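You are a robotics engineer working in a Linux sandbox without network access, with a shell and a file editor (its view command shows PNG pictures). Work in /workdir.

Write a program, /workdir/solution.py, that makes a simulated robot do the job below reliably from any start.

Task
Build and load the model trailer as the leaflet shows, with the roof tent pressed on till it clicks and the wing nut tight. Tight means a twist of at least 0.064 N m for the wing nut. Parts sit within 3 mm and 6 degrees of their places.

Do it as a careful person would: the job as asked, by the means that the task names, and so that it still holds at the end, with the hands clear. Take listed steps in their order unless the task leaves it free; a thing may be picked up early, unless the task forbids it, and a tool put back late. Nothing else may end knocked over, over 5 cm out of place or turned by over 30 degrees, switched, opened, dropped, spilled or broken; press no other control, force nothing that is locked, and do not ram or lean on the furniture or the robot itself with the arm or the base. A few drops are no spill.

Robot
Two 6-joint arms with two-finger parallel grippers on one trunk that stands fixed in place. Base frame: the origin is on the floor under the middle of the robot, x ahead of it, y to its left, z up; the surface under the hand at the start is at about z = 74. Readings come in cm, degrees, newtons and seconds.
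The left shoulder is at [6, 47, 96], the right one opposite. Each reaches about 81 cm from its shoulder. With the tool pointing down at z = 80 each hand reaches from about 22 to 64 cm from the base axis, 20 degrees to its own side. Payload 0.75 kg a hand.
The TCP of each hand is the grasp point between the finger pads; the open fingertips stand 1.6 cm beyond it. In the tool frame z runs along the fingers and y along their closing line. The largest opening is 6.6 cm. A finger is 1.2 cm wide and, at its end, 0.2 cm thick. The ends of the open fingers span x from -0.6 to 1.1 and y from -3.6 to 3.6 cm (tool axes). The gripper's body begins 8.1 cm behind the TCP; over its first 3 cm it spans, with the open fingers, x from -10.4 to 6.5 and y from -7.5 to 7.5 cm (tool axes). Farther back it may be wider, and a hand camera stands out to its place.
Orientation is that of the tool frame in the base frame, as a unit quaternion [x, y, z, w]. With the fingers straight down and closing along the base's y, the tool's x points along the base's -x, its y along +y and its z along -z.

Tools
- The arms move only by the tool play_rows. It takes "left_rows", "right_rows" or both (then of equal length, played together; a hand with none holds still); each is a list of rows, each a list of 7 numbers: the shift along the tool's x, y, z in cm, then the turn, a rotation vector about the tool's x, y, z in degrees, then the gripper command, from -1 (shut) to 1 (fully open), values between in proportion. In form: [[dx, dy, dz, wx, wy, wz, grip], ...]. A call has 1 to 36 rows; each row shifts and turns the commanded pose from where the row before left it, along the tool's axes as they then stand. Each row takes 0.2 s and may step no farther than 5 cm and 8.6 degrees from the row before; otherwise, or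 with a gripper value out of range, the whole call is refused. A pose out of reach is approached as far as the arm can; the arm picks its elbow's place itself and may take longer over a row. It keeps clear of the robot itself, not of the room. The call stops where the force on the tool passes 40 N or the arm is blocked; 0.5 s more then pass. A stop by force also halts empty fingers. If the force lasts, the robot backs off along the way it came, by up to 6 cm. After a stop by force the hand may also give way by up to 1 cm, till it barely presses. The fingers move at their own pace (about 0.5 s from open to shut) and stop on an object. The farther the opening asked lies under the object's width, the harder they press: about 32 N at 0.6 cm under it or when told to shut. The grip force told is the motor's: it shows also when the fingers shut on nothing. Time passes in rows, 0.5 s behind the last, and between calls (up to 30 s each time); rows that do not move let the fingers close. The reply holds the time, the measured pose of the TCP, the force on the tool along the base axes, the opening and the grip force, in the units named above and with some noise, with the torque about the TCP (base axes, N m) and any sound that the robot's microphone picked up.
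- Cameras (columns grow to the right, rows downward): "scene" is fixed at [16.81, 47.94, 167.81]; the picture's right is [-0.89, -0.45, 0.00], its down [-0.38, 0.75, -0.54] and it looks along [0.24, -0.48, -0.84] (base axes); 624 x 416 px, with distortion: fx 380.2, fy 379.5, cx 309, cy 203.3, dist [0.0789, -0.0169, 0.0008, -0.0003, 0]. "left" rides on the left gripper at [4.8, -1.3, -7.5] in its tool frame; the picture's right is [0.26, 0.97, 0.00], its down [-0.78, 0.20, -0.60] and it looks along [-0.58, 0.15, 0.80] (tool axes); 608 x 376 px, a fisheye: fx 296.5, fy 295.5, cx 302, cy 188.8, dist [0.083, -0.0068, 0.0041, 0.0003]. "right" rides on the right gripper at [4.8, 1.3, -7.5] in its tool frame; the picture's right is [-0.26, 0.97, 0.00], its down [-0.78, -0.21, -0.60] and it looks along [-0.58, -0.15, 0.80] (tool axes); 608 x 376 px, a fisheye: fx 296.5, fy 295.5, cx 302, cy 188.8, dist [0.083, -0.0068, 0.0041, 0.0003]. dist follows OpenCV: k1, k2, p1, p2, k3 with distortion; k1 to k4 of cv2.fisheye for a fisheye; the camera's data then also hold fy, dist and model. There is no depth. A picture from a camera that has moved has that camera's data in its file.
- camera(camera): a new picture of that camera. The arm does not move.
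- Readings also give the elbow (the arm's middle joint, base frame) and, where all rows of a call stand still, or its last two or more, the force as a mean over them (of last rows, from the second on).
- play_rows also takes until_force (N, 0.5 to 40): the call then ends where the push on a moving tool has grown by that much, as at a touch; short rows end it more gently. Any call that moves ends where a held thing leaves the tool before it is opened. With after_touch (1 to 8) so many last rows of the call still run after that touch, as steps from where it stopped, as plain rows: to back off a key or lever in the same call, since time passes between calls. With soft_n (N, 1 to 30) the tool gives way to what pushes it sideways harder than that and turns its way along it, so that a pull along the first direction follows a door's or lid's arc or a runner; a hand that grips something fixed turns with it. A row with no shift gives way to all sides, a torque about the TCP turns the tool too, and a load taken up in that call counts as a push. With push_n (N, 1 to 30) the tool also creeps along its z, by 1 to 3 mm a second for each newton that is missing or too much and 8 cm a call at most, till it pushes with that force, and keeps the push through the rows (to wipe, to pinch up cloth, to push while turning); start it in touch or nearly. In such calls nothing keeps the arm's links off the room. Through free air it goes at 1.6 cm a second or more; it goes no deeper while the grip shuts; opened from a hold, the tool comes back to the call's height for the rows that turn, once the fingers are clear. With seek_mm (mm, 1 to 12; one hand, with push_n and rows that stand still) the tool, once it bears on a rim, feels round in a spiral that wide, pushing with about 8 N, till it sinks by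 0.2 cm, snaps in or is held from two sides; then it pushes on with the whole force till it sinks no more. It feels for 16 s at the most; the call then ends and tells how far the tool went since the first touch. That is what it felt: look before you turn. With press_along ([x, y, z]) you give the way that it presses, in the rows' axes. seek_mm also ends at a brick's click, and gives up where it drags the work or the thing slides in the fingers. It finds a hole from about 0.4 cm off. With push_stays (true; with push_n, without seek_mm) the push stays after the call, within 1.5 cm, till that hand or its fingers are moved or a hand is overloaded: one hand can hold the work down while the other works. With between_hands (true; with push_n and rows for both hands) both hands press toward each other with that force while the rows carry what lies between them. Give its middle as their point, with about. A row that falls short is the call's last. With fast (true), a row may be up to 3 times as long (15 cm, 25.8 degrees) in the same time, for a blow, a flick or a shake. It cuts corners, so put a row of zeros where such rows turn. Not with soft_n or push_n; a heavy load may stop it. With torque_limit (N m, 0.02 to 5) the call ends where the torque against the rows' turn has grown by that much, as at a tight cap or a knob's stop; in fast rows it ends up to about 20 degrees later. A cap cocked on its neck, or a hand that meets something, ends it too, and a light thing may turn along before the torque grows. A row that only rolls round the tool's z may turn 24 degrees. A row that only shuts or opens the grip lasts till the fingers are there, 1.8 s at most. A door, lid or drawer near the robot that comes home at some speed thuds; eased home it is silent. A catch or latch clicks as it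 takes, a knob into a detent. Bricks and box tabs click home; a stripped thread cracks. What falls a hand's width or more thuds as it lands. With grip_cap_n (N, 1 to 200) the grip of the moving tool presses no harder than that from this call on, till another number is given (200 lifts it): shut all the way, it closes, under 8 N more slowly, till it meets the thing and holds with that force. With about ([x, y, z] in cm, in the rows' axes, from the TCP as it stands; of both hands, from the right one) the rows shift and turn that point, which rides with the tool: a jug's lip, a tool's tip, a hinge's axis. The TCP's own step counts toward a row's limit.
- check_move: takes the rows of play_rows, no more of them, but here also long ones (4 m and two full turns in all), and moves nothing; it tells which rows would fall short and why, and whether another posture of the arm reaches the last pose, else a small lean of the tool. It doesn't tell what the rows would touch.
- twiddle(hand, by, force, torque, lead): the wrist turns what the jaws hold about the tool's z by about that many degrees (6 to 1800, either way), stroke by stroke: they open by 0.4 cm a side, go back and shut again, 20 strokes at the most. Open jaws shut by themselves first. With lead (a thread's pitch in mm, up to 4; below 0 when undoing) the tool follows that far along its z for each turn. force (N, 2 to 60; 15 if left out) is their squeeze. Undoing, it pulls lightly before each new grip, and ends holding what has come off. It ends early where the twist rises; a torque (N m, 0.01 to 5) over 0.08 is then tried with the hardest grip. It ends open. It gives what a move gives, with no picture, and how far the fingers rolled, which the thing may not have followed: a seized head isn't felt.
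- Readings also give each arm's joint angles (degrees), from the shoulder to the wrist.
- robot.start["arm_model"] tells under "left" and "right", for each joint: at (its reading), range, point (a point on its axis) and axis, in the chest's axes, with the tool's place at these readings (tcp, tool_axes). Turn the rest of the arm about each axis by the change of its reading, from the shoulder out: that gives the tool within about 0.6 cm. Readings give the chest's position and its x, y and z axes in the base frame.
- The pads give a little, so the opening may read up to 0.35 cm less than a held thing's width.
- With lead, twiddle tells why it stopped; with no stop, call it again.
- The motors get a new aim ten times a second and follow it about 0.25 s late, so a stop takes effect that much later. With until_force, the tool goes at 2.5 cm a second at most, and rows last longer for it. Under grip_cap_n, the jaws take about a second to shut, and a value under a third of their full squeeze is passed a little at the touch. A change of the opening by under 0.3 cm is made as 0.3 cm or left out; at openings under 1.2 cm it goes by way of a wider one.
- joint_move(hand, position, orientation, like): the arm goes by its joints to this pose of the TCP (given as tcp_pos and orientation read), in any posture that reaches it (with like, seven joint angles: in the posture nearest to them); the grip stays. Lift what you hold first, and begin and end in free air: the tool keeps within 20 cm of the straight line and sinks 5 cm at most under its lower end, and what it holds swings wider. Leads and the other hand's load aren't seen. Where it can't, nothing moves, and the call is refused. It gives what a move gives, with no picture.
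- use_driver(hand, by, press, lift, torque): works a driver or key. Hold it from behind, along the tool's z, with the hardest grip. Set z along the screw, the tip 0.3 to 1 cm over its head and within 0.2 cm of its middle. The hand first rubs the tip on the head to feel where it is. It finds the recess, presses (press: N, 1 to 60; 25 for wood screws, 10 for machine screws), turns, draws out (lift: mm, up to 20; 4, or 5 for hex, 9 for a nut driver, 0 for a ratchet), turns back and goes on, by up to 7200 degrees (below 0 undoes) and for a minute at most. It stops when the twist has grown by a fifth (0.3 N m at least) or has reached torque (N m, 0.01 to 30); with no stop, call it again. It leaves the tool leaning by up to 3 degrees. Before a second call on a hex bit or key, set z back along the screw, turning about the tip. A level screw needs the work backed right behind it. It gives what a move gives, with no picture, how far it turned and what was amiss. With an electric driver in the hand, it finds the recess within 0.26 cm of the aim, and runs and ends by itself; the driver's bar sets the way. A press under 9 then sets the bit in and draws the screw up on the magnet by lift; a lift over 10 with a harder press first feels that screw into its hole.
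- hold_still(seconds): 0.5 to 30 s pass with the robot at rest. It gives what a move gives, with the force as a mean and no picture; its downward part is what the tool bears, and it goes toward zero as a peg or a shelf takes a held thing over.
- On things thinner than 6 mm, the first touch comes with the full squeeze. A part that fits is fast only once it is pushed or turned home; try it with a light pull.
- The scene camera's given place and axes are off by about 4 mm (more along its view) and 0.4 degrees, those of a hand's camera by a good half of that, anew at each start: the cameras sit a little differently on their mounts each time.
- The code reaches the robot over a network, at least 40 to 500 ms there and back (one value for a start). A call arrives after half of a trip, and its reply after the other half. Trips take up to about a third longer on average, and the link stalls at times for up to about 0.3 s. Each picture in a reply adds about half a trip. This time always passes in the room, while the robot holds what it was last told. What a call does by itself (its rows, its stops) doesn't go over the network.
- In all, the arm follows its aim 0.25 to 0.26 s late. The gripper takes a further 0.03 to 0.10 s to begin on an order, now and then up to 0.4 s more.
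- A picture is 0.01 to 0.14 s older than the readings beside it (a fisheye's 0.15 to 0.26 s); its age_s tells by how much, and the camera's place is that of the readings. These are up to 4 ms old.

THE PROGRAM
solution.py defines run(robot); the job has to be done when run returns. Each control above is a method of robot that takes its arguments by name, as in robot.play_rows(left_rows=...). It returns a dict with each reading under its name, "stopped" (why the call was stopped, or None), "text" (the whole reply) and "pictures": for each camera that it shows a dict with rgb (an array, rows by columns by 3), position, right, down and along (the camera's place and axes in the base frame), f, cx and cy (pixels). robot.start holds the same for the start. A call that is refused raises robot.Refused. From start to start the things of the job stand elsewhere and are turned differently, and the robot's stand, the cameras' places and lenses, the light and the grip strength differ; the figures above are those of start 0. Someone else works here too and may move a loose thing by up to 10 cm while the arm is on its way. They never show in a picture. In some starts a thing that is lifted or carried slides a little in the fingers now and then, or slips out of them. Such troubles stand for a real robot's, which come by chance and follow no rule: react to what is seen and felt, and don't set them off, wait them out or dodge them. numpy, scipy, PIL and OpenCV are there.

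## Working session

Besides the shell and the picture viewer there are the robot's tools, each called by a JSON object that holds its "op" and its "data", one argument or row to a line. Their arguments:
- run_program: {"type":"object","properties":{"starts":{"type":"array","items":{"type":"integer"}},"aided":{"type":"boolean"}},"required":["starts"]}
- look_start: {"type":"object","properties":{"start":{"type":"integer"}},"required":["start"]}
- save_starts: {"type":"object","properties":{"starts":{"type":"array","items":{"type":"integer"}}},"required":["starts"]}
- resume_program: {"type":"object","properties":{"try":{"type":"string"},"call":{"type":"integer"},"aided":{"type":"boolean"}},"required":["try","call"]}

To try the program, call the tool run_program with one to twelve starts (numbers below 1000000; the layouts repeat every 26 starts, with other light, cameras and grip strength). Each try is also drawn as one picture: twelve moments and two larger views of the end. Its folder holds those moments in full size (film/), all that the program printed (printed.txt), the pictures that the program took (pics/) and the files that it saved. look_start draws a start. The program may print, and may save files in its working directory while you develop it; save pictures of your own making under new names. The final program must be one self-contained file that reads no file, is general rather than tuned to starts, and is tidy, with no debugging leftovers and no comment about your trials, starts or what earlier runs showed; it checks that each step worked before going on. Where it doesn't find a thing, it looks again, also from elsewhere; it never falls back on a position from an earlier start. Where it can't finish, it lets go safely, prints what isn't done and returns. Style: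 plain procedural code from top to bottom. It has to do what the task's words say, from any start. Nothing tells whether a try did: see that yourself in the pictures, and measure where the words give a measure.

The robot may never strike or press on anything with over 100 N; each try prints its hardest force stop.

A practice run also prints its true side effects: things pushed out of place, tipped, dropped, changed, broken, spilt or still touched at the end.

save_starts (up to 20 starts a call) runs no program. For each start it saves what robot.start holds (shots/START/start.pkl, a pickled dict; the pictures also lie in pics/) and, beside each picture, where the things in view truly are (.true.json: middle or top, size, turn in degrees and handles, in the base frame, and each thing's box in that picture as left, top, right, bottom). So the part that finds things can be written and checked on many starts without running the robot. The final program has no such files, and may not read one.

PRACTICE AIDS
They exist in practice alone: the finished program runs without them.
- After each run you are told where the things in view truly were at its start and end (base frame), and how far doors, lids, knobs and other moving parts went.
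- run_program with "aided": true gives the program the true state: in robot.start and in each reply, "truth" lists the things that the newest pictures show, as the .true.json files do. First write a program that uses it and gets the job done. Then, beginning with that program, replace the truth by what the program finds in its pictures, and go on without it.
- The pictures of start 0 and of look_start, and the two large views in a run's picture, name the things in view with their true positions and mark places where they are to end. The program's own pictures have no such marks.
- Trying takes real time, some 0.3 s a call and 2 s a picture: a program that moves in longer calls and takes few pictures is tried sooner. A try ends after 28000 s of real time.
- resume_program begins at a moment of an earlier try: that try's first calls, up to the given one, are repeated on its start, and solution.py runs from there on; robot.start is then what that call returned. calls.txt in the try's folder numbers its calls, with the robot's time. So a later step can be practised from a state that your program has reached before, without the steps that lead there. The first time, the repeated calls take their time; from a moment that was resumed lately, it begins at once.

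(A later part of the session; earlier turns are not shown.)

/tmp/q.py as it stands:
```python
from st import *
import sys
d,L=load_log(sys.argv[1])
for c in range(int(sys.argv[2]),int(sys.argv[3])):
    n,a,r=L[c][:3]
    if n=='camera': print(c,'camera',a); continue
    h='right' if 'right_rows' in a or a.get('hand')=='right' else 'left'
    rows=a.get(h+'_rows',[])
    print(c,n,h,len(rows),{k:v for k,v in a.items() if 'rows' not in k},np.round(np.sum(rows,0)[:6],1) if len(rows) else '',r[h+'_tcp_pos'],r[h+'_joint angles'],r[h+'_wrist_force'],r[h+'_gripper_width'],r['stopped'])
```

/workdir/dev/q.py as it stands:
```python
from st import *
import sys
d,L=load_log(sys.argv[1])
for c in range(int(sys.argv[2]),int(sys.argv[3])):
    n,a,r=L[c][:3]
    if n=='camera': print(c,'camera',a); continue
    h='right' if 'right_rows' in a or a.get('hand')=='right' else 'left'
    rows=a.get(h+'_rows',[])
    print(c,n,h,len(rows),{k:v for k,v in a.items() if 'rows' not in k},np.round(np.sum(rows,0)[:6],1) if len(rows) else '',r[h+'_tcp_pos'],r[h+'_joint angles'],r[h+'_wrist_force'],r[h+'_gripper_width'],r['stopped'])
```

View /workdir/v/a.png

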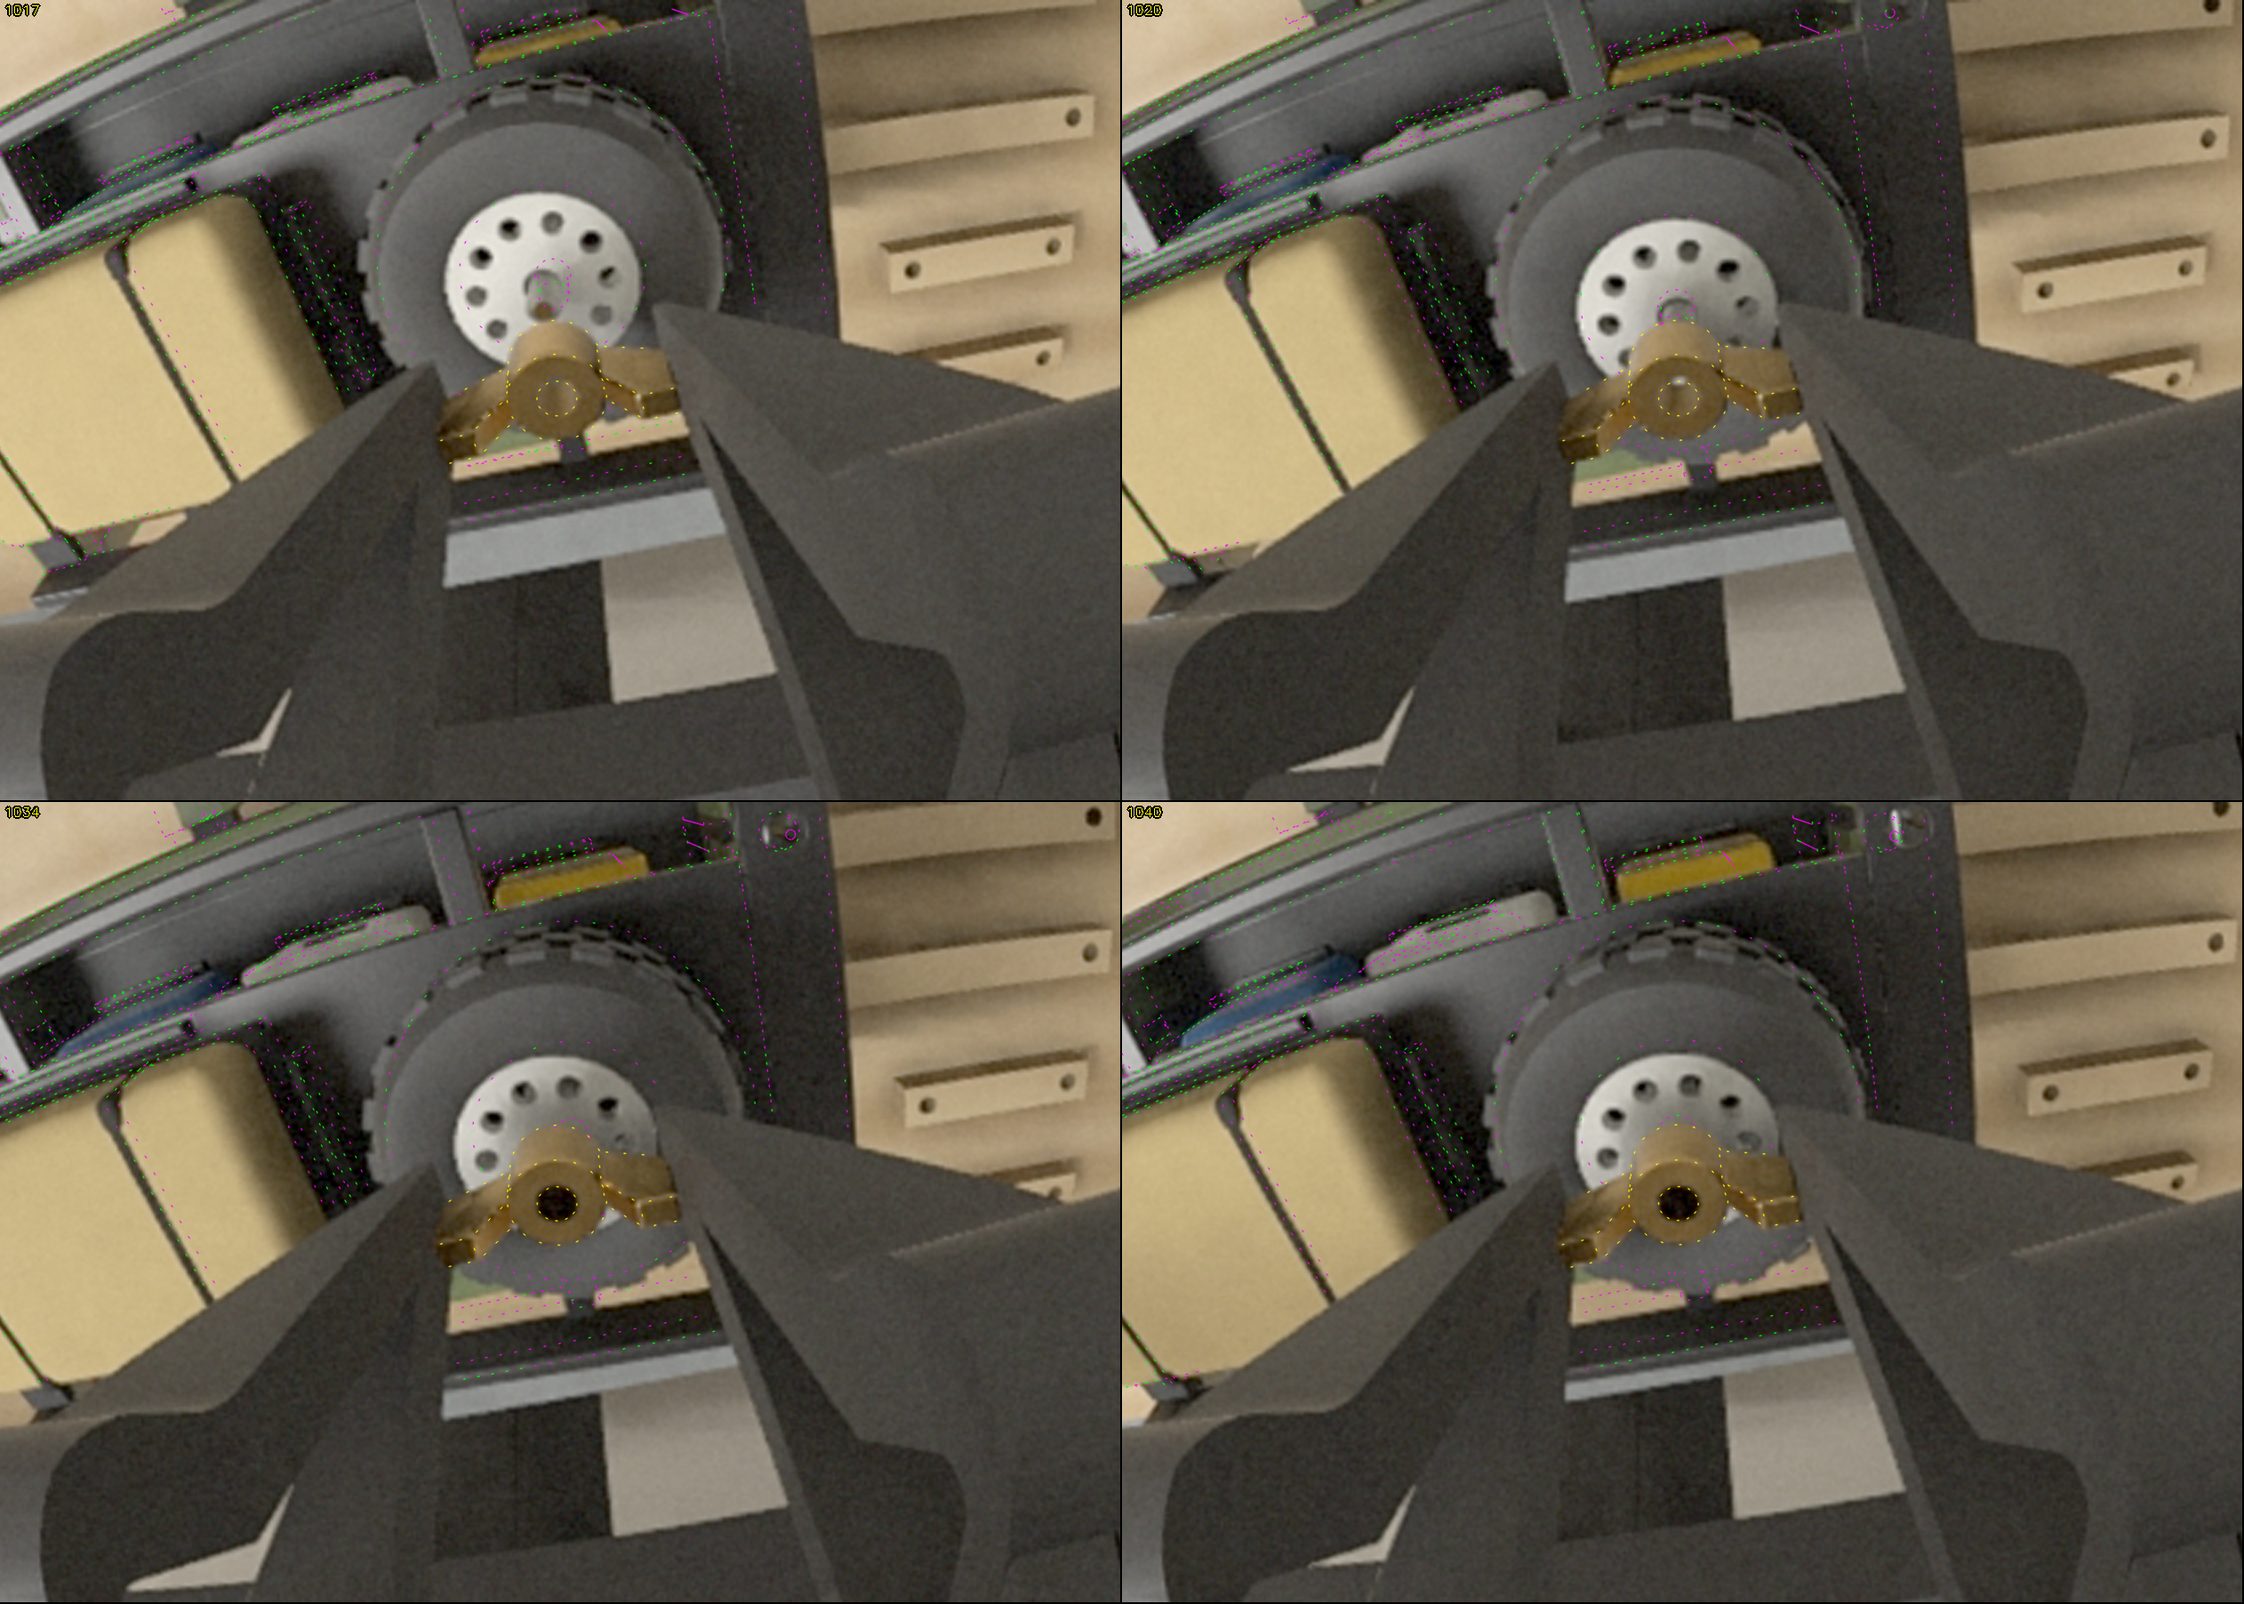

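```bash
cd /workdir/dev; python3 q.py 031_start173 968 988; for s in 170 176 177 180; do echo; c=$(grep "pressed" ../runs/031_start$s/trace.txt | head -1| tr -d '[]' | awk '{print $1}'); python3 q.py 031_start$s $((c-2)) $((c+5)) | cut -c1-200; done
```

```text
968 camera {'camera': 'right'}
969 play_rows right 3 {} [-0.1  0.2 -0.   0.2  0.3  0.7] [46.42, -5.92, 91.6] [43.5, 46.6, 0.0, 45.0, 5.7, 83.4, 131.8] [-7.7, -7.4, -1.8] 5.08 None
970 play_rows right 2 {} [ 0.   0.  -0.1  0.   0.2  0.1] [46.5, -5.86, 91.72] [43.5, 46.9, 0.0, 44.3, 5.7, 83.8, 131.8] [-9.6, -7.8, -1.7] 5.08 None
971 play_rows right 4 {} [-0.  -0.1 -0.5 -0.5  0.6 -0.3] [46.41, -5.94, 91.24] [43.3, 46.7, 0.0, 45.6, 6.3, 82.9, 131.8] [11.1, 11.1, 3.2] 5.08 None
972 play_rows right 4 {} [ 0.  -0.1  0.4 -0.1 -0.1 -0.2] [46.44, -5.88, 91.23] [43.3, 46.7, 0.0, 45.7, 6.3, 82.6, 131.4] [6.5, 6.5, 2.0] 5.08 None
973 camera {'camera': 'right'}
974 play_rows right 3 {} [-0.1 -0.   0.6  0.   0.   0. ] [46.43, -5.8, 91.17] [43.4, 46.2, 0.0, 46.7, 6.4, 81.4, 131.2] [6.4, 6.8, 7.3] 5.08 None
975 play_rows right 3 {} [-0.  -0.   0.3  0.   0.   0. ] [46.45, -5.68, 91.16] [43.4, 46.0, 0.0, 47.1, 6.4, 80.9, 131.1] [7.0, 6.6, 9.0] 5.08 None
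976 play_rows right 3 {} [-0.  -0.   0.3  0.   0.   0. ] [46.48, -5.61, 91.17] [43.4, 45.8, 0.0, 47.6, 6.6, 80.2, 131.1] [6.9, 6.1, 10.9] 5.08 None
977 play_rows right 3 {} [-0.  -0.   0.3  0.   0.   0. ] [46.51, -5.56, 91.16] [43.4, 45.7, 0.0, 47.7, 6.7, 79.9, 131.1] [3.7, 3.2, 11.4] 5.08 None
978 play_rows right 3 {} [-0.  -0.   0.3  0.   0.   0. ] [46.46, -5.57, 91.05] [43.4, 45.4, 0.0, 48.5, 6.7, 79.3, 131.1] [3.0, 3.1, 12.2] 5.08 None
979 play_rows right 3 {} [-0.  -0.   0.3  0.   0.   0. ] [46.47, -5.53, 91.04] [43.4, 45.2, 0.0, 49.1, 6.9, 78.6, 131.1] [2.0, 0.8, 15.6] 5.08 None
980 play_rows right 3 {} [-0.  -0.   0.3  0.   0.   0. ] [46.48, -5.51, 91.04] [43.4, 45.1, 0.0, 49.3, 6.9, 78.3, 131.0] [1.7, 1.5, 17.8] 5.08 None
981 play_rows right 3 {} [-0.  -0.   0.3  0.   0.   0. ] [46.49, -5.48, 91.03] [43.4, 45.0, 0.0, 49.5, 7.0, 78.0, 131.0] [0.2, -0.6, 19.0] 5.08 None
982 play_rows right 2 {} [ 0.4  0.  -3.   0.   0.   0. ] [46.42, -5.76, 91.83] [43.4, 46.1, 0.0, 45.7, 6.5, 82.6, 131.2] [-9.5, -9.5, -2.4] 5.08 None
983 play_rows right 2 {} [0. 0. 0. 0. 0. 0.] [46.5, -5.79, 92.0] [43.4, 46.2, 0.0, 45.1, 6.2, 83.0, 131.6] [-8.8, -8.0, -1.5] 6.49 None
984 play_rows right 6 {} [ 0.   0.3 -3.8 -0.6  0.5  0.5] [46.42, -6.34, 93.82] [43.0, 46.0, 0.0, 42.1, 6.2, 87.3, 131.9] [2.6, 2.1, -3.5] 6.49 None
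985 play_rows right 4 {} [-0.4  0.2 -3.5  0.5 -0.6  0.5] [46.73, -7.36, 98.3] [42.1, 45.6, 0.0, 34.1, 6.2, 95.4, 132.1] [-4.3, -3.5, -3.6] 6.49 None
986 play_rows right 2 {} [0. 0. 0. 0. 0. 0.] [46.73, -7.36, 98.32] [42.1, 45.6, 0.0, 34.0, 6.2, 95.4, 132.1] [-3.4, -3.8, -2.2] 6.49 None
987 play_rows right 16 {} [-11.2 -26.   -5.1   5.3  -5.7 -90.9] [32.19, -42.33, 100.91] [11.5, -16.9, 0.0, 117.6, -1.8, 79.1, 10.9] [5.8, 0.7, 1.2] 6.49 None

978 play_rows right 3 {} [-0.  -0.   0.3  0.   0.   0. ] [46.54, -10.65, 91.55] [41.1, 39.8, 0.0, 57.4, 2.1, 80.2, 127.1] [3.4, 3.2, 12.9] 5.08 None
979 play_rows right 3 {} [-0.  -0.   0.3  0.   0.   0. ] [46.5, -10.62, 91.43] [41.1, 39.7, 0.0, 57.8, 2.2, 79.8, 127.1] [2.3, 1.7, 17.5] 5.08 None
980 play_rows right 3 {} [-0.  -0.   0.3  0.   0.   0. ] [46.51, -10.56, 91.44] [41.1, 39.5, 0.0, 58.2, 2.3, 79.2, 127.1] [1.0, 1.7, 19.6] 5.08 None
981 play_rows right 2 {} [ 0.1  0.  -1.6  0.   0.   0. ] [46.47, -11.02, 91.52] [40.9, 39.6, 0.0, 57.8, 2.1, 80.7, 127.1] [-7.4, -6.6, -0.5] 5.08 None
982 play_rows right 2 {} [0. 0. 0. 0. 0. 0.] [46.47, -11.04, 91.51] [40.9, 39.6, 0.0, 57.8, 1.9, 80.7, 127.1] [-3.5, -2.7, 0.6] 6.49 None
983 play_rows right 6 {} [-0.   0.2 -4.3 -1.6  1.2  0.1] [46.33, -11.24, 93.93] [40.9, 38.3, 0.0, 55.4, 1.9, 84.3, 127.1] [0.4, 0.8, -4.4] 6.49 None
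984 play_rows right 4 {} [-0.2  0.1 -4.6 -0.1  0.   0.3] [46.4, -11.66, 98.59] [40.5, 37.8, 0.0, 47.4, 1.9, 92.9, 127.2] [0.6, 0.1, -4.1] 6.49 None

953 play_rows right 3 {} [-0.1 -0.   0.3  0.   0.   0. ] [49.89, -5.68, 91.94] [38.4, 44.4, 0.0, 50.7, 15.7, 70.7, 126.5] [5.4, 3.9, 15.6] 5.1 None
954 play_rows right 3 {} [-0.1 -0.   0.3  0.   0.   0. ] [49.9, -5.67, 91.94] [38.4, 44.3, 0.0, 50.8, 15.8, 70.6, 126.5] [0.2, -0.2, 15.2] 5.1 None
955 play_rows right 3 {} [-0.1 -0.   0.3  0.   0.   0. ] [49.93, -5.64, 91.93] [38.3, 44.1, 0.0, 51.3, 16.1, 70.0, 126.3] [3.5, 1.0, 20.3] 5.1 None
956 play_rows right 2 {} [ 0.8  0.  -2.2  0.   0.   0. ] [49.86, -6.18, 92.08] [38.1, 44.7, 0.0, 49.6, 15.3, 73.0, 126.7] [-9.7, -8.1, -1.7] 5.1 None
957 play_rows right 2 {} [0. 0. 0. 0. 0. 0.] [49.82, -6.17, 92.01] [38.1, 45.3, 0.0, 48.6, 15.3, 74.0, 127.0] [-9.3, -7.1, -0.8] 6.49 None
958 play_rows right 6 {} [ 0.7  0.1 -4.4 -1.   1.  -0.7] [49.57, -6.77, 94.64] [37.8, 43.0, 0.0, 47.7, 15.1, 77.0, 127.1] [4.4, 4.1, -1.7] 6.49 None
959 play_rows right 4 {} [ 0.2  0.  -4.4  0.3  0.2 -0.1] [49.56, -8.2, 98.53] [36.6, 41.1, 0.0, 43.7, 15.0, 83.4, 127.6] [0.1, 2.1, -4.4] 6.49 None

934 play_rows right 3 {} [-0.1  0.   0.6  0.   0.   0. ] [46.64, -5.84, 91.53] [41.6, 42.1, 0.0, 54.5, 11.5, 73.7, 129.9] [-0.4, 1.4, 11.7] 5.1 None
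935 play_rows right 3 {} [-0.1  0.   0.3  0.   0.   0. ] [46.68, -5.75, 91.5] [41.6, 42.1, 0.0, 54.6, 11.6, 73.4, 129.9] [-0.8, 0.3, 14.6] 5.1 None
936 play_rows right 3 {} [-0.1  0.   0.3  0.   0.   0. ] [46.63, -5.7, 91.39] [41.6, 42.0, 0.0, 55.0, 11.8, 73.0, 129.8] [-0.4, -0.7, 18.4] 5.1 None
937 play_rows right 2 {} [ 0.3 -0.  -1.3  0.   0.   0. ] [46.63, -5.99, 91.42] [41.5, 42.1, 0.0, 54.5, 11.5, 74.1, 129.8] [-7.8, -6.7, 2.7] 5.1 None
938 play_rows right 2 {} [0. 0. 0. 0. 0. 0.] [46.61, -5.97, 91.43] [41.5, 42.2, 0.0, 54.4, 11.6, 74.2, 129.9] [0.5, 1.2, 0.8] 6.49 None
939 play_rows right 6 {} [ 0.6  0.2 -4.2 -1.4  1.4 -0.1] [46.84, -6.64, 93.36] [40.9, 41.0, 0.0, 52.8, 11.2, 77.1, 130.0] [4.9, 4.0, -3.0] 6.49 None
940 play_rows right 4 {} [-0.  -0.2 -4.8  0.2  0.3  0.1] [46.78, -7.97, 97.95] [39.8, 38.7, 0.0, 48.2, 11.2, 84.5, 130.6] [2.3, 1.3, -3.6] 6.49 None

898 play_rows right 3 {} [-0.1 -0.   0.3  0.   0.   0. ] [46.03, -5.24, 91.44] [44.2, 41.2, 0.0, 55.8, 6.1, 72.0, 128.5] [1.9, 1.2, 14.8] 5.1 None
899 play_rows right 3 {} [-0.1 -0.   0.3  0.   0.   0. ] [46.06, -5.21, 91.43] [44.2, 41.2, 0.0, 55.9, 6.2, 71.8, 128.4] [-0.9, -1.3, 17.4] 5.1 None
900 play_rows right 3 {} [-0.1 -0.   0.3  0.   0.   0. ] [46.06, -5.19, 91.41] [44.2, 40.9, 0.0, 56.6, 6.2, 71.1, 128.2] [-0.6, -0.6, 18.6] 5.1 None
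901 play_rows right 2 {} [ 0.5  0.2 -3.   0.   0.   0. ] [45.98, -5.5, 92.19] [44.1, 41.6, 0.0, 53.5, 5.8, 75.3, 128.3] [-6.8, -5.9, -1.7] 5.1 None
902 play_rows right 2 {} [0. 0. 0. 0. 0. 0.] [46.03, -5.54, 92.19] [44.1, 41.6, 0.0, 53.5, 5.8, 75.3, 128.2] [-0.9, -2.0, 0.2] 6.49 None
903 play_rows right 6 {} [ 0.4  0.5 -3.6 -1.   0.9 -0.1] [46.17, -5.9, 94.26] [43.7, 41.1, 0.0, 50.4, 5.6, 79.2, 128.4] [0.2, 0.2, -4.6] 6.49 None
904 play_rows right 4 {} [-0.1  0.2 -4.8 -0.1  0.2  0.4] [45.97, -6.71, 99.01] [43.3, 39.1, 0.0, 44.9, 5.6, 86.3, 128.8] [-0.5, -0.2, -4.4] 6.49 None
```

```bash
cd /workdir; ls; wc -l src/*; cat src/75_insert*
```

```text
build.py
dev
lay.py
pics
runs
shots
solution.py
src
start0
v
   127 src/10_geometry.py
    94 src/20_shapes.py
   170 src/25_models.py
   179 src/30_vision.py
   177 src/40_arms.py
   127 src/45_space.py
   133 src/50_sight.py
   390 src/55_find.py
   276 src/60_plan.py
   374 src/70_hands.py
   249 src/75_insert.py
    78 src/78_check.py
   233 src/80_steps.py
    93 src/90_job.py
  2700 total
# ---------------------------------------------------------------------------------------------
# Fitting a held part into its seat, with the idle hand's camera as a witness from the side.
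# ---------------------------------------------------------------------------------------------
PEGGED = ("side", "end", "hoop", "rack")
GATES = {  # the heights over its seat at which a part can catch on the way in; pockets take a part at 0.5
    "mudguard": [1.06], "bottle": [0.65], "side": [1.1], "end": [1.1], "hoop": [2.72, 1.1], "rack": [1.0],
    "wheel": [3.03, 1.9], "tent": [0.35], "nut": [0.78]}
SLACK = {"side": 0.6, "end": 0.6, "hoop": 0.6, "rack": 0.5, "wheel": 0.45, "tent": 0.25, "nut": 0.17}  # else 0.35
ENTERED = {  # the heights over its seat under which a part is past its last gate; 0.33 in a pocket
    "mudguard": 0.83, "bottle": 0.42, "side": 0.65, "end": 0.65, "hoop": 0.65, "rack": 0.55, "nut": 0.65}
NUDGES = [radius * turn(2, angle)[:2, 0] for radius, angles in
          ((0, (0, 0, 0, 0, 0)), (0.13, (0, 180, 90, 270)), (0, (0, 0)), (0.22, (30, 210, 90, 270, 150, 330)),
           (0.34, (0, 180, 90, 270, 45, 225, 135, 315))) for angle in angles]
SWAYS = [share * nudge for share in (1, 1, 1.4) for nudge in NUDGES[-8:]]
NEW_POSTS = (1, 4, 10)  # the attempts at which the witness takes a new post


def feet_of(part):
    points = part["skin"]
    return points[points[:, 2] < points[:, 2].min() + 0.3] * ((0, 0, 1) if part["kind"] in ("wheel", "nut") else 1)


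def misses(part, pose, place):
    """How far a part's lowest points lie from their places: the most sideways, and the most upward."""
    miss = carry(inverse(place) @ pose, feet_of(part)) - feet_of(part)
    return np.linalg.norm(miss[:, :2], axis=1).max(), miss[:, 2].max()


def load_doubt(job, hand):
    """The doubt about a held part's pose over the trailer, as long as only its own hand has seen it."""
    part, pads = job["arms"][hand]["load"], tool_pose(job, hand) @ frame(FINGERTIP)
    return part["doubt"] + spinless(part, seen_from(part["pose"], pads, spread(0.08, 0.06, 0.12, 1.8, 1.0, 0.5)))


def foot_doubt(job, hand, joints):
    """How far off sideways the held part's feet might still be after a picture by the witness at these joint angles."""
    part, witness = job["arms"][hand]["load"], other_hand(hand)
    read = joints - job["arms"][witness]["offsets"]
    view = aim_view(job, {"lens": job["lenses"][witness], "by": witness, "read": read, "width": WIDE_OPEN})
    index = visible_edges(view, part["shape"], part["pose"], holder_blockers(job, hand) + blockers(job, part))
    _, normals, weights, motion = project_edges(view, part["shape"], part["pose"], index)
    rows = np.einsum("ni,nij->nj", normals, motion)
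    doubt = np.linalg.inv(rows.T * weights @ rows / 4 + np.linalg.inv(load_doubt(job, hand) + 1e-8 * np.eye(6)))
    return max(np.sqrt(np.trace(seen_from(frame(foot), np.eye(4), doubt)[:2, :2])) for foot in feet_of(part)[::3])


def post_witness(job, hand, seat):
    """Takes the idle hand to where it best sees the held part over its seat, but not where it has been before."""
    witness, part = other_hand(hand), job["arms"][hand]["load"]
    arm = job["arms"][witness]
    if not arm["parked"]:
        park(job, witness)
    tools = (tool_pose(job, hand), carrying_pose(job, hand, job["trailer"]["pose"] @ seat))
    holder = KDTree(np.vstack([limb_points(job, hand, arm_joints(hand, tool)) for tool in tools]))
    space, fingers = height_map(job), finger_points(job, WIDE_OPEN)[::3]
    rolls = np.array([turn(2, roll) @ turn(1, dip) @ frame(-arm["mount"][:3, 3]) for roll in range(0, 360, 20) for dip in (20, 32)])
    posts = []
    for bearing, slope, distance in product(range(0, 360, 15), (15, 27, 39, 51), (18, 22, 27)):
        eye = backed(flat(*part["pose"][:3, 3], bearing) @ turn(1, 90 + slope), distance)
        costs = strain(witness, eye @ rolls)
        for k in np.argsort(costs)[:min(10, np.isfinite(costs).sum())]:
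            pose = eye @ rolls[k]
            joints = arm_joints(witness, pose)
            if clearance(job, space, raised(pose, -1), fingers) == 3 and holder.query(limb_points(job, witness, joints))[0].min() > 4.5:
                known = sum(np.exp(-(np.linalg.norm(eye[:3, 2] - line) / 0.5) ** 2) for line in arm["posts"])
                posts.append((foot_doubt(job, hand, joints) / 0.015 + costs[k] + 2 * known, pose, eye[:3, 2]))
                break
    for cost, pose, line in sorted(posts, key=lambda post: post[0])[:25]:
        path = travel_path(job, witness, pose)
        if all(holder.query(limb_points(job, witness, joints))[0].min() > 3.5 for joints in path):
            trace("  POST", len(posts), cost, strain(witness, pose), line, np.linalg.norm(pose[:3, 3] - part["pose"][:3, 3]))
            arm.update(parked=False, opening=WIDE_OPEN, posts=arm["posts"] + [line])
            follow(job, witness, path)
            return


def sight_across(job, hand, carrier):
    """Lets the witness look at how the held part stands to the trailer, and corrects the hold by that."""
    arm, trailer = job["arms"][hand], job["trailer"]
    part, base, doubt = arm["load"], trailer["pose"], load_doubt(job, hand)
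    relative, view = inverse(base) @ part["pose"], take_view(job, other_hand(hand))
    if sight_trailer(job, view, carrier, 0.2):
        guess, others = trailer["pose"] @ relative, blockers(job, part)
        fit, wider = (fit_pose(view, part["shape"], guess, doubt * k, others) for k in (1, 9))
        fit = wider if wider["match"] > fit["match"] + 0.08 else fit
        for guess in lengthwise(part, guess) if fit["match"] < 0.68 and part["kind"] in ("side", "end") else ():
            slid = fit_pose(view, part["shape"], guess, 9 * doubt, others)
            fit = slid if slid["match"] > max(0.75, fit["match"] + 0.1) else fit
        trace("   across", fit is wider, fit["match"], fit["count"], to_twist(inverse(trailer["pose"] @ relative) @ fit["pose"]))
        shown(view, part["shape"], fit, "across " + part["name"])
        if fit["match"] > FOUND and fit["count"] > 10:
            relative = inverse(trailer["pose"]) @ fit["pose"]
    move_trailer(job, base)
    part["pose"], arm["hold"] = base @ relative, inverse(tool_pose(job, hand)) @ base @ relative


def sight_both(job, hand, carrier):
    """Looks again at the held part and the trailer under it. False if the part isn't seen."""
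    view = look(job, hand)
    if not (holding(job, hand) and sight_load(job, view)):
        return False
    sight_trailer(job, view, carrier, 0.1)
    if not job["arms"][other_hand(hand)]["parked"]:
        sight_across(job, hand, carrier)
    return True


def height_over(job, hand, place):
    return (inverse(place) @ held_pose(job, hand))[2, 3]


def hover(job, hand, aim, height):
    """Brings the held part to rest so high over its aim, coming down afresh till it hangs true."""
    for attempt in range(5):
        if attempt:
            glide(job, hand, carrying_pose(job, hand, aim, height + 0.5), 0.7)
        settle(job, hand, carrying_pose(job, hand, aim, height), 0.07, 2)
        aside, high = misses(job["arms"][hand]["load"], held_pose(job, hand), raised(aim, height))
        if aside < 0.08 + 0.01 * attempt and abs(high) < 0.25:
            break
    trace("  ready", attempt, aside, to_twist(inverse(aim) @ held_pose(job, hand)))


def lower(job, hand, aim, top, bottom):
    """Lowers the held part from one height over its aim to another by short steps. False as soon as it is blocked."""
    hover(job, hand, aim, top)
    for height in np.linspace(top, bottom, int((top - bottom) / 0.55) + 2)[1:]:
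        glide(job, hand, carrying_pose(job, hand, aim, height), 0.3, free=False)
        trace("  lowered", height, to_twist(inverse(aim) @ held_pose(job, hand)), job["reply"][hand + "_wrist_force"])
        if not holding(job, hand) or height_over(job, hand, aim) > height + 0.45 or bearing_on(job, hand, 15):
            return False
    return True


def work_down(job, hand, aim):
    """Works the held wheel down the stud. Where it catches it is swayed, for lifting it could lift the rack."""
    sways, sway, height = iter(SWAYS), np.zeros(2), height_over(job, hand, aim)
    while sway is not None and height > 0.4 and holding(job, hand):
        glide(job, hand, carrying_pose(job, hand, aim @ frame((*sway, 0)), height - 0.55), 0.3, free=False)
        last, height = height, height_over(job, hand, aim)
        trace("  worked", height, sway, job["reply"][hand + "_wrist_force"])
        sway = next(sways, None) if last - height < 0.12 else sway / 2
    if holding(job, hand):
        glide(job, hand, carrying_pose(job, hand, aim, max(height - 0.55, -0.15)), 0.3, free=False)


def clicked(job, part):
    return part["kind"] == "tent" and job["snaps"] > 0


def press_home(job, hand):
    """Presses the held tent straight down, harder and harder, and eases off again. True if it has clicked."""
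    start = job["arms"][hand]["aim"]
    for depth in np.arange(0.6, 4.5, 0.35):
        if not play(job, hand, [raised(start, -depth)] * 3) or bearing_on(job, hand, 18 if job["snaps"] else 30):
            break
        trace("  pressing", depth, job["snaps"], job["reply"][hand + "_wrist_force"])
    trace("  pressed", depth, job["snaps"], job["reply"][hand + "_wrist_force"])
    if holding(job, hand):
        play(job, hand, [start] * 2)
    else:
        relax(job, hand)
    return job["snaps"] > 0


def lower_in(job, hand, seat, carrier, heights, nudge):
    """Lowers the held part into its seat, with a look at each of the heights and at the end.
    True if it has gone in, False if it hasn't, None if it is out of sight or its seat out of reach."""
    part, trailer = job["arms"][hand]["load"], job["trailer"]
    settle(job, hand, carrying_pose(job, hand, trailer["pose"] @ seat, heights[0]), 0.1, 2)
    for top, bottom in zip(heights, heights[1:] + [LET_GO.get(part["kind"], 0) - 0.15]):
        if not sight_both(job, hand, carrier):
            return None
        trace("  over", top, to_twist(inverse(trailer["pose"] @ seat) @ part["pose"]))
        if top < heights[0] and height_over(job, hand, trailer["pose"] @ seat) > top + 0.45:
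            return False
        aim = raised(trailer["pose"] @ seat, top - 0.3)
        if gap(carrying_pose(job, hand, aim) @ job["arms"][hand]["hold"], aim)[0] > 0.1 and top == heights[-1]:
            trace("  TOO FAR")
            return None
        if part["kind"] == "wheel" and top == heights[-1]:
            work_down(job, hand, trailer["pose"] @ seat)
            return True
        if not lower(job, hand, trailer["pose"] @ seat @ frame((*nudge, 0)), top - 0.15, bottom) and top > heights[-1]:
            return False
    if not sight_both(job, hand, carrier):
        return None
    aside, high = misses(part, part["pose"], trailer["pose"] @ seat)
    trace("  in?", aside, high, to_twist(inverse(trailer["pose"] @ seat) @ part["pose"]))
    entered = aside < SLACK.get(part["kind"], 0.35) and high < ENTERED.get(part["kind"], 0.33)
    return press_home(job, hand) if part["kind"] == "tent" and (entered or job["snaps"]) else entered


def bring_over(job, hand, seat, carrier, height):
    """Carries the held part over its seat and sights both. False if one of them is lost."""
    for _ in range(2):
        if not carry_to(job, hand, job["trailer"]["pose"] @ seat, height):
            break
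        view = look(job, hand)
        sight_load(job, view)
        if sight_trailer(job, view, carrier, 0.4):
            return True
        if not search_trailer(job, hand):
            break
    return False


def insert(job, hand, seat, carrier):
    """Takes the held part to its seat on the trailer and lowers it in. False if it didn't go in."""
    part, trailer, witness = job["arms"][hand]["load"], job["trailer"], other_hand(hand)
    clear = 0.15 - headroom(height_map(job, [part["name"]])[1], carry(trailer["pose"] @ seat, part["skin"]))
    heights = [gate + 0.45 for gate in GATES.get(part["kind"], [0.5])]
    heights = [clear] + heights if clear > heights[0] + 0.6 else [max(clear, heights[0])] + heights[1:]
    job["arms"][witness]["posts"], job["snaps"], outcomes, first = [], 0, [], 0
    if not bring_over(job, hand, seat, carrier, heights[0] + 1.5):
        return False
    for attempt, nudge in enumerate(NUDGES if part["kind"] in PEGGED else NUDGES[:12]):
        if attempt + (part["kind"] in PEGGED) in NEW_POSTS:
            settle(job, hand, carrying_pose(job, hand, trailer["pose"] @ seat, heights[first]), 0.1, 2)
            post_witness(job, hand, seat)
        outcomes.append(lower_in(job, hand, seat, carrier, heights[first:], nudge))
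        if outcomes[-1] or clicked(job, part) or not holding(job, hand):
            break
        trace("  MISSED", part["name"], outcomes[-1])
        first = max(0, sum(height > height_over(job, hand, trailer["pose"] @ seat) + 0.1 for height in heights) - 1)
        glide(job, hand, carrying_pose(job, hand, trailer["pose"] @ seat, heights[first] + 0.25), 0.5, free=False)
        if outcomes[-2:] == [None, None]:
            break
    if not job["arms"][witness]["parked"]:
        park(job, witness)
    return (outcomes[-1] or clicked(job, part)) and holding(job, hand)


def put_back(job, hand):
    """Returns the held part to where it was taken from. False if it is lost on the way."""
    part, source = job["arms"][hand]["load"], job["arms"][hand]["source"]
    if not in_holder(job, {**part, "pose": source}):
        return set_down(job, hand, source)
    for nudge in NUDGES[3:] if carry_to(job, hand, source, 2.0) else ():
        settle(job, hand, carrying_pose(job, hand, source, 1.7), 0.1, 2)
        view = look(job, hand)
        sight_load(job, view)
        holder = sight_stock(job, view, part)
        if lower(job, hand, (source if holder is None else holder) @ frame((*nudge, 0)), 1.4, -0.15) or not holding(job, hand):
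            break
    if not holding(job, hand):
        return False
    let_go(job, hand, PLAY_TO_TAKE)
    return True
```

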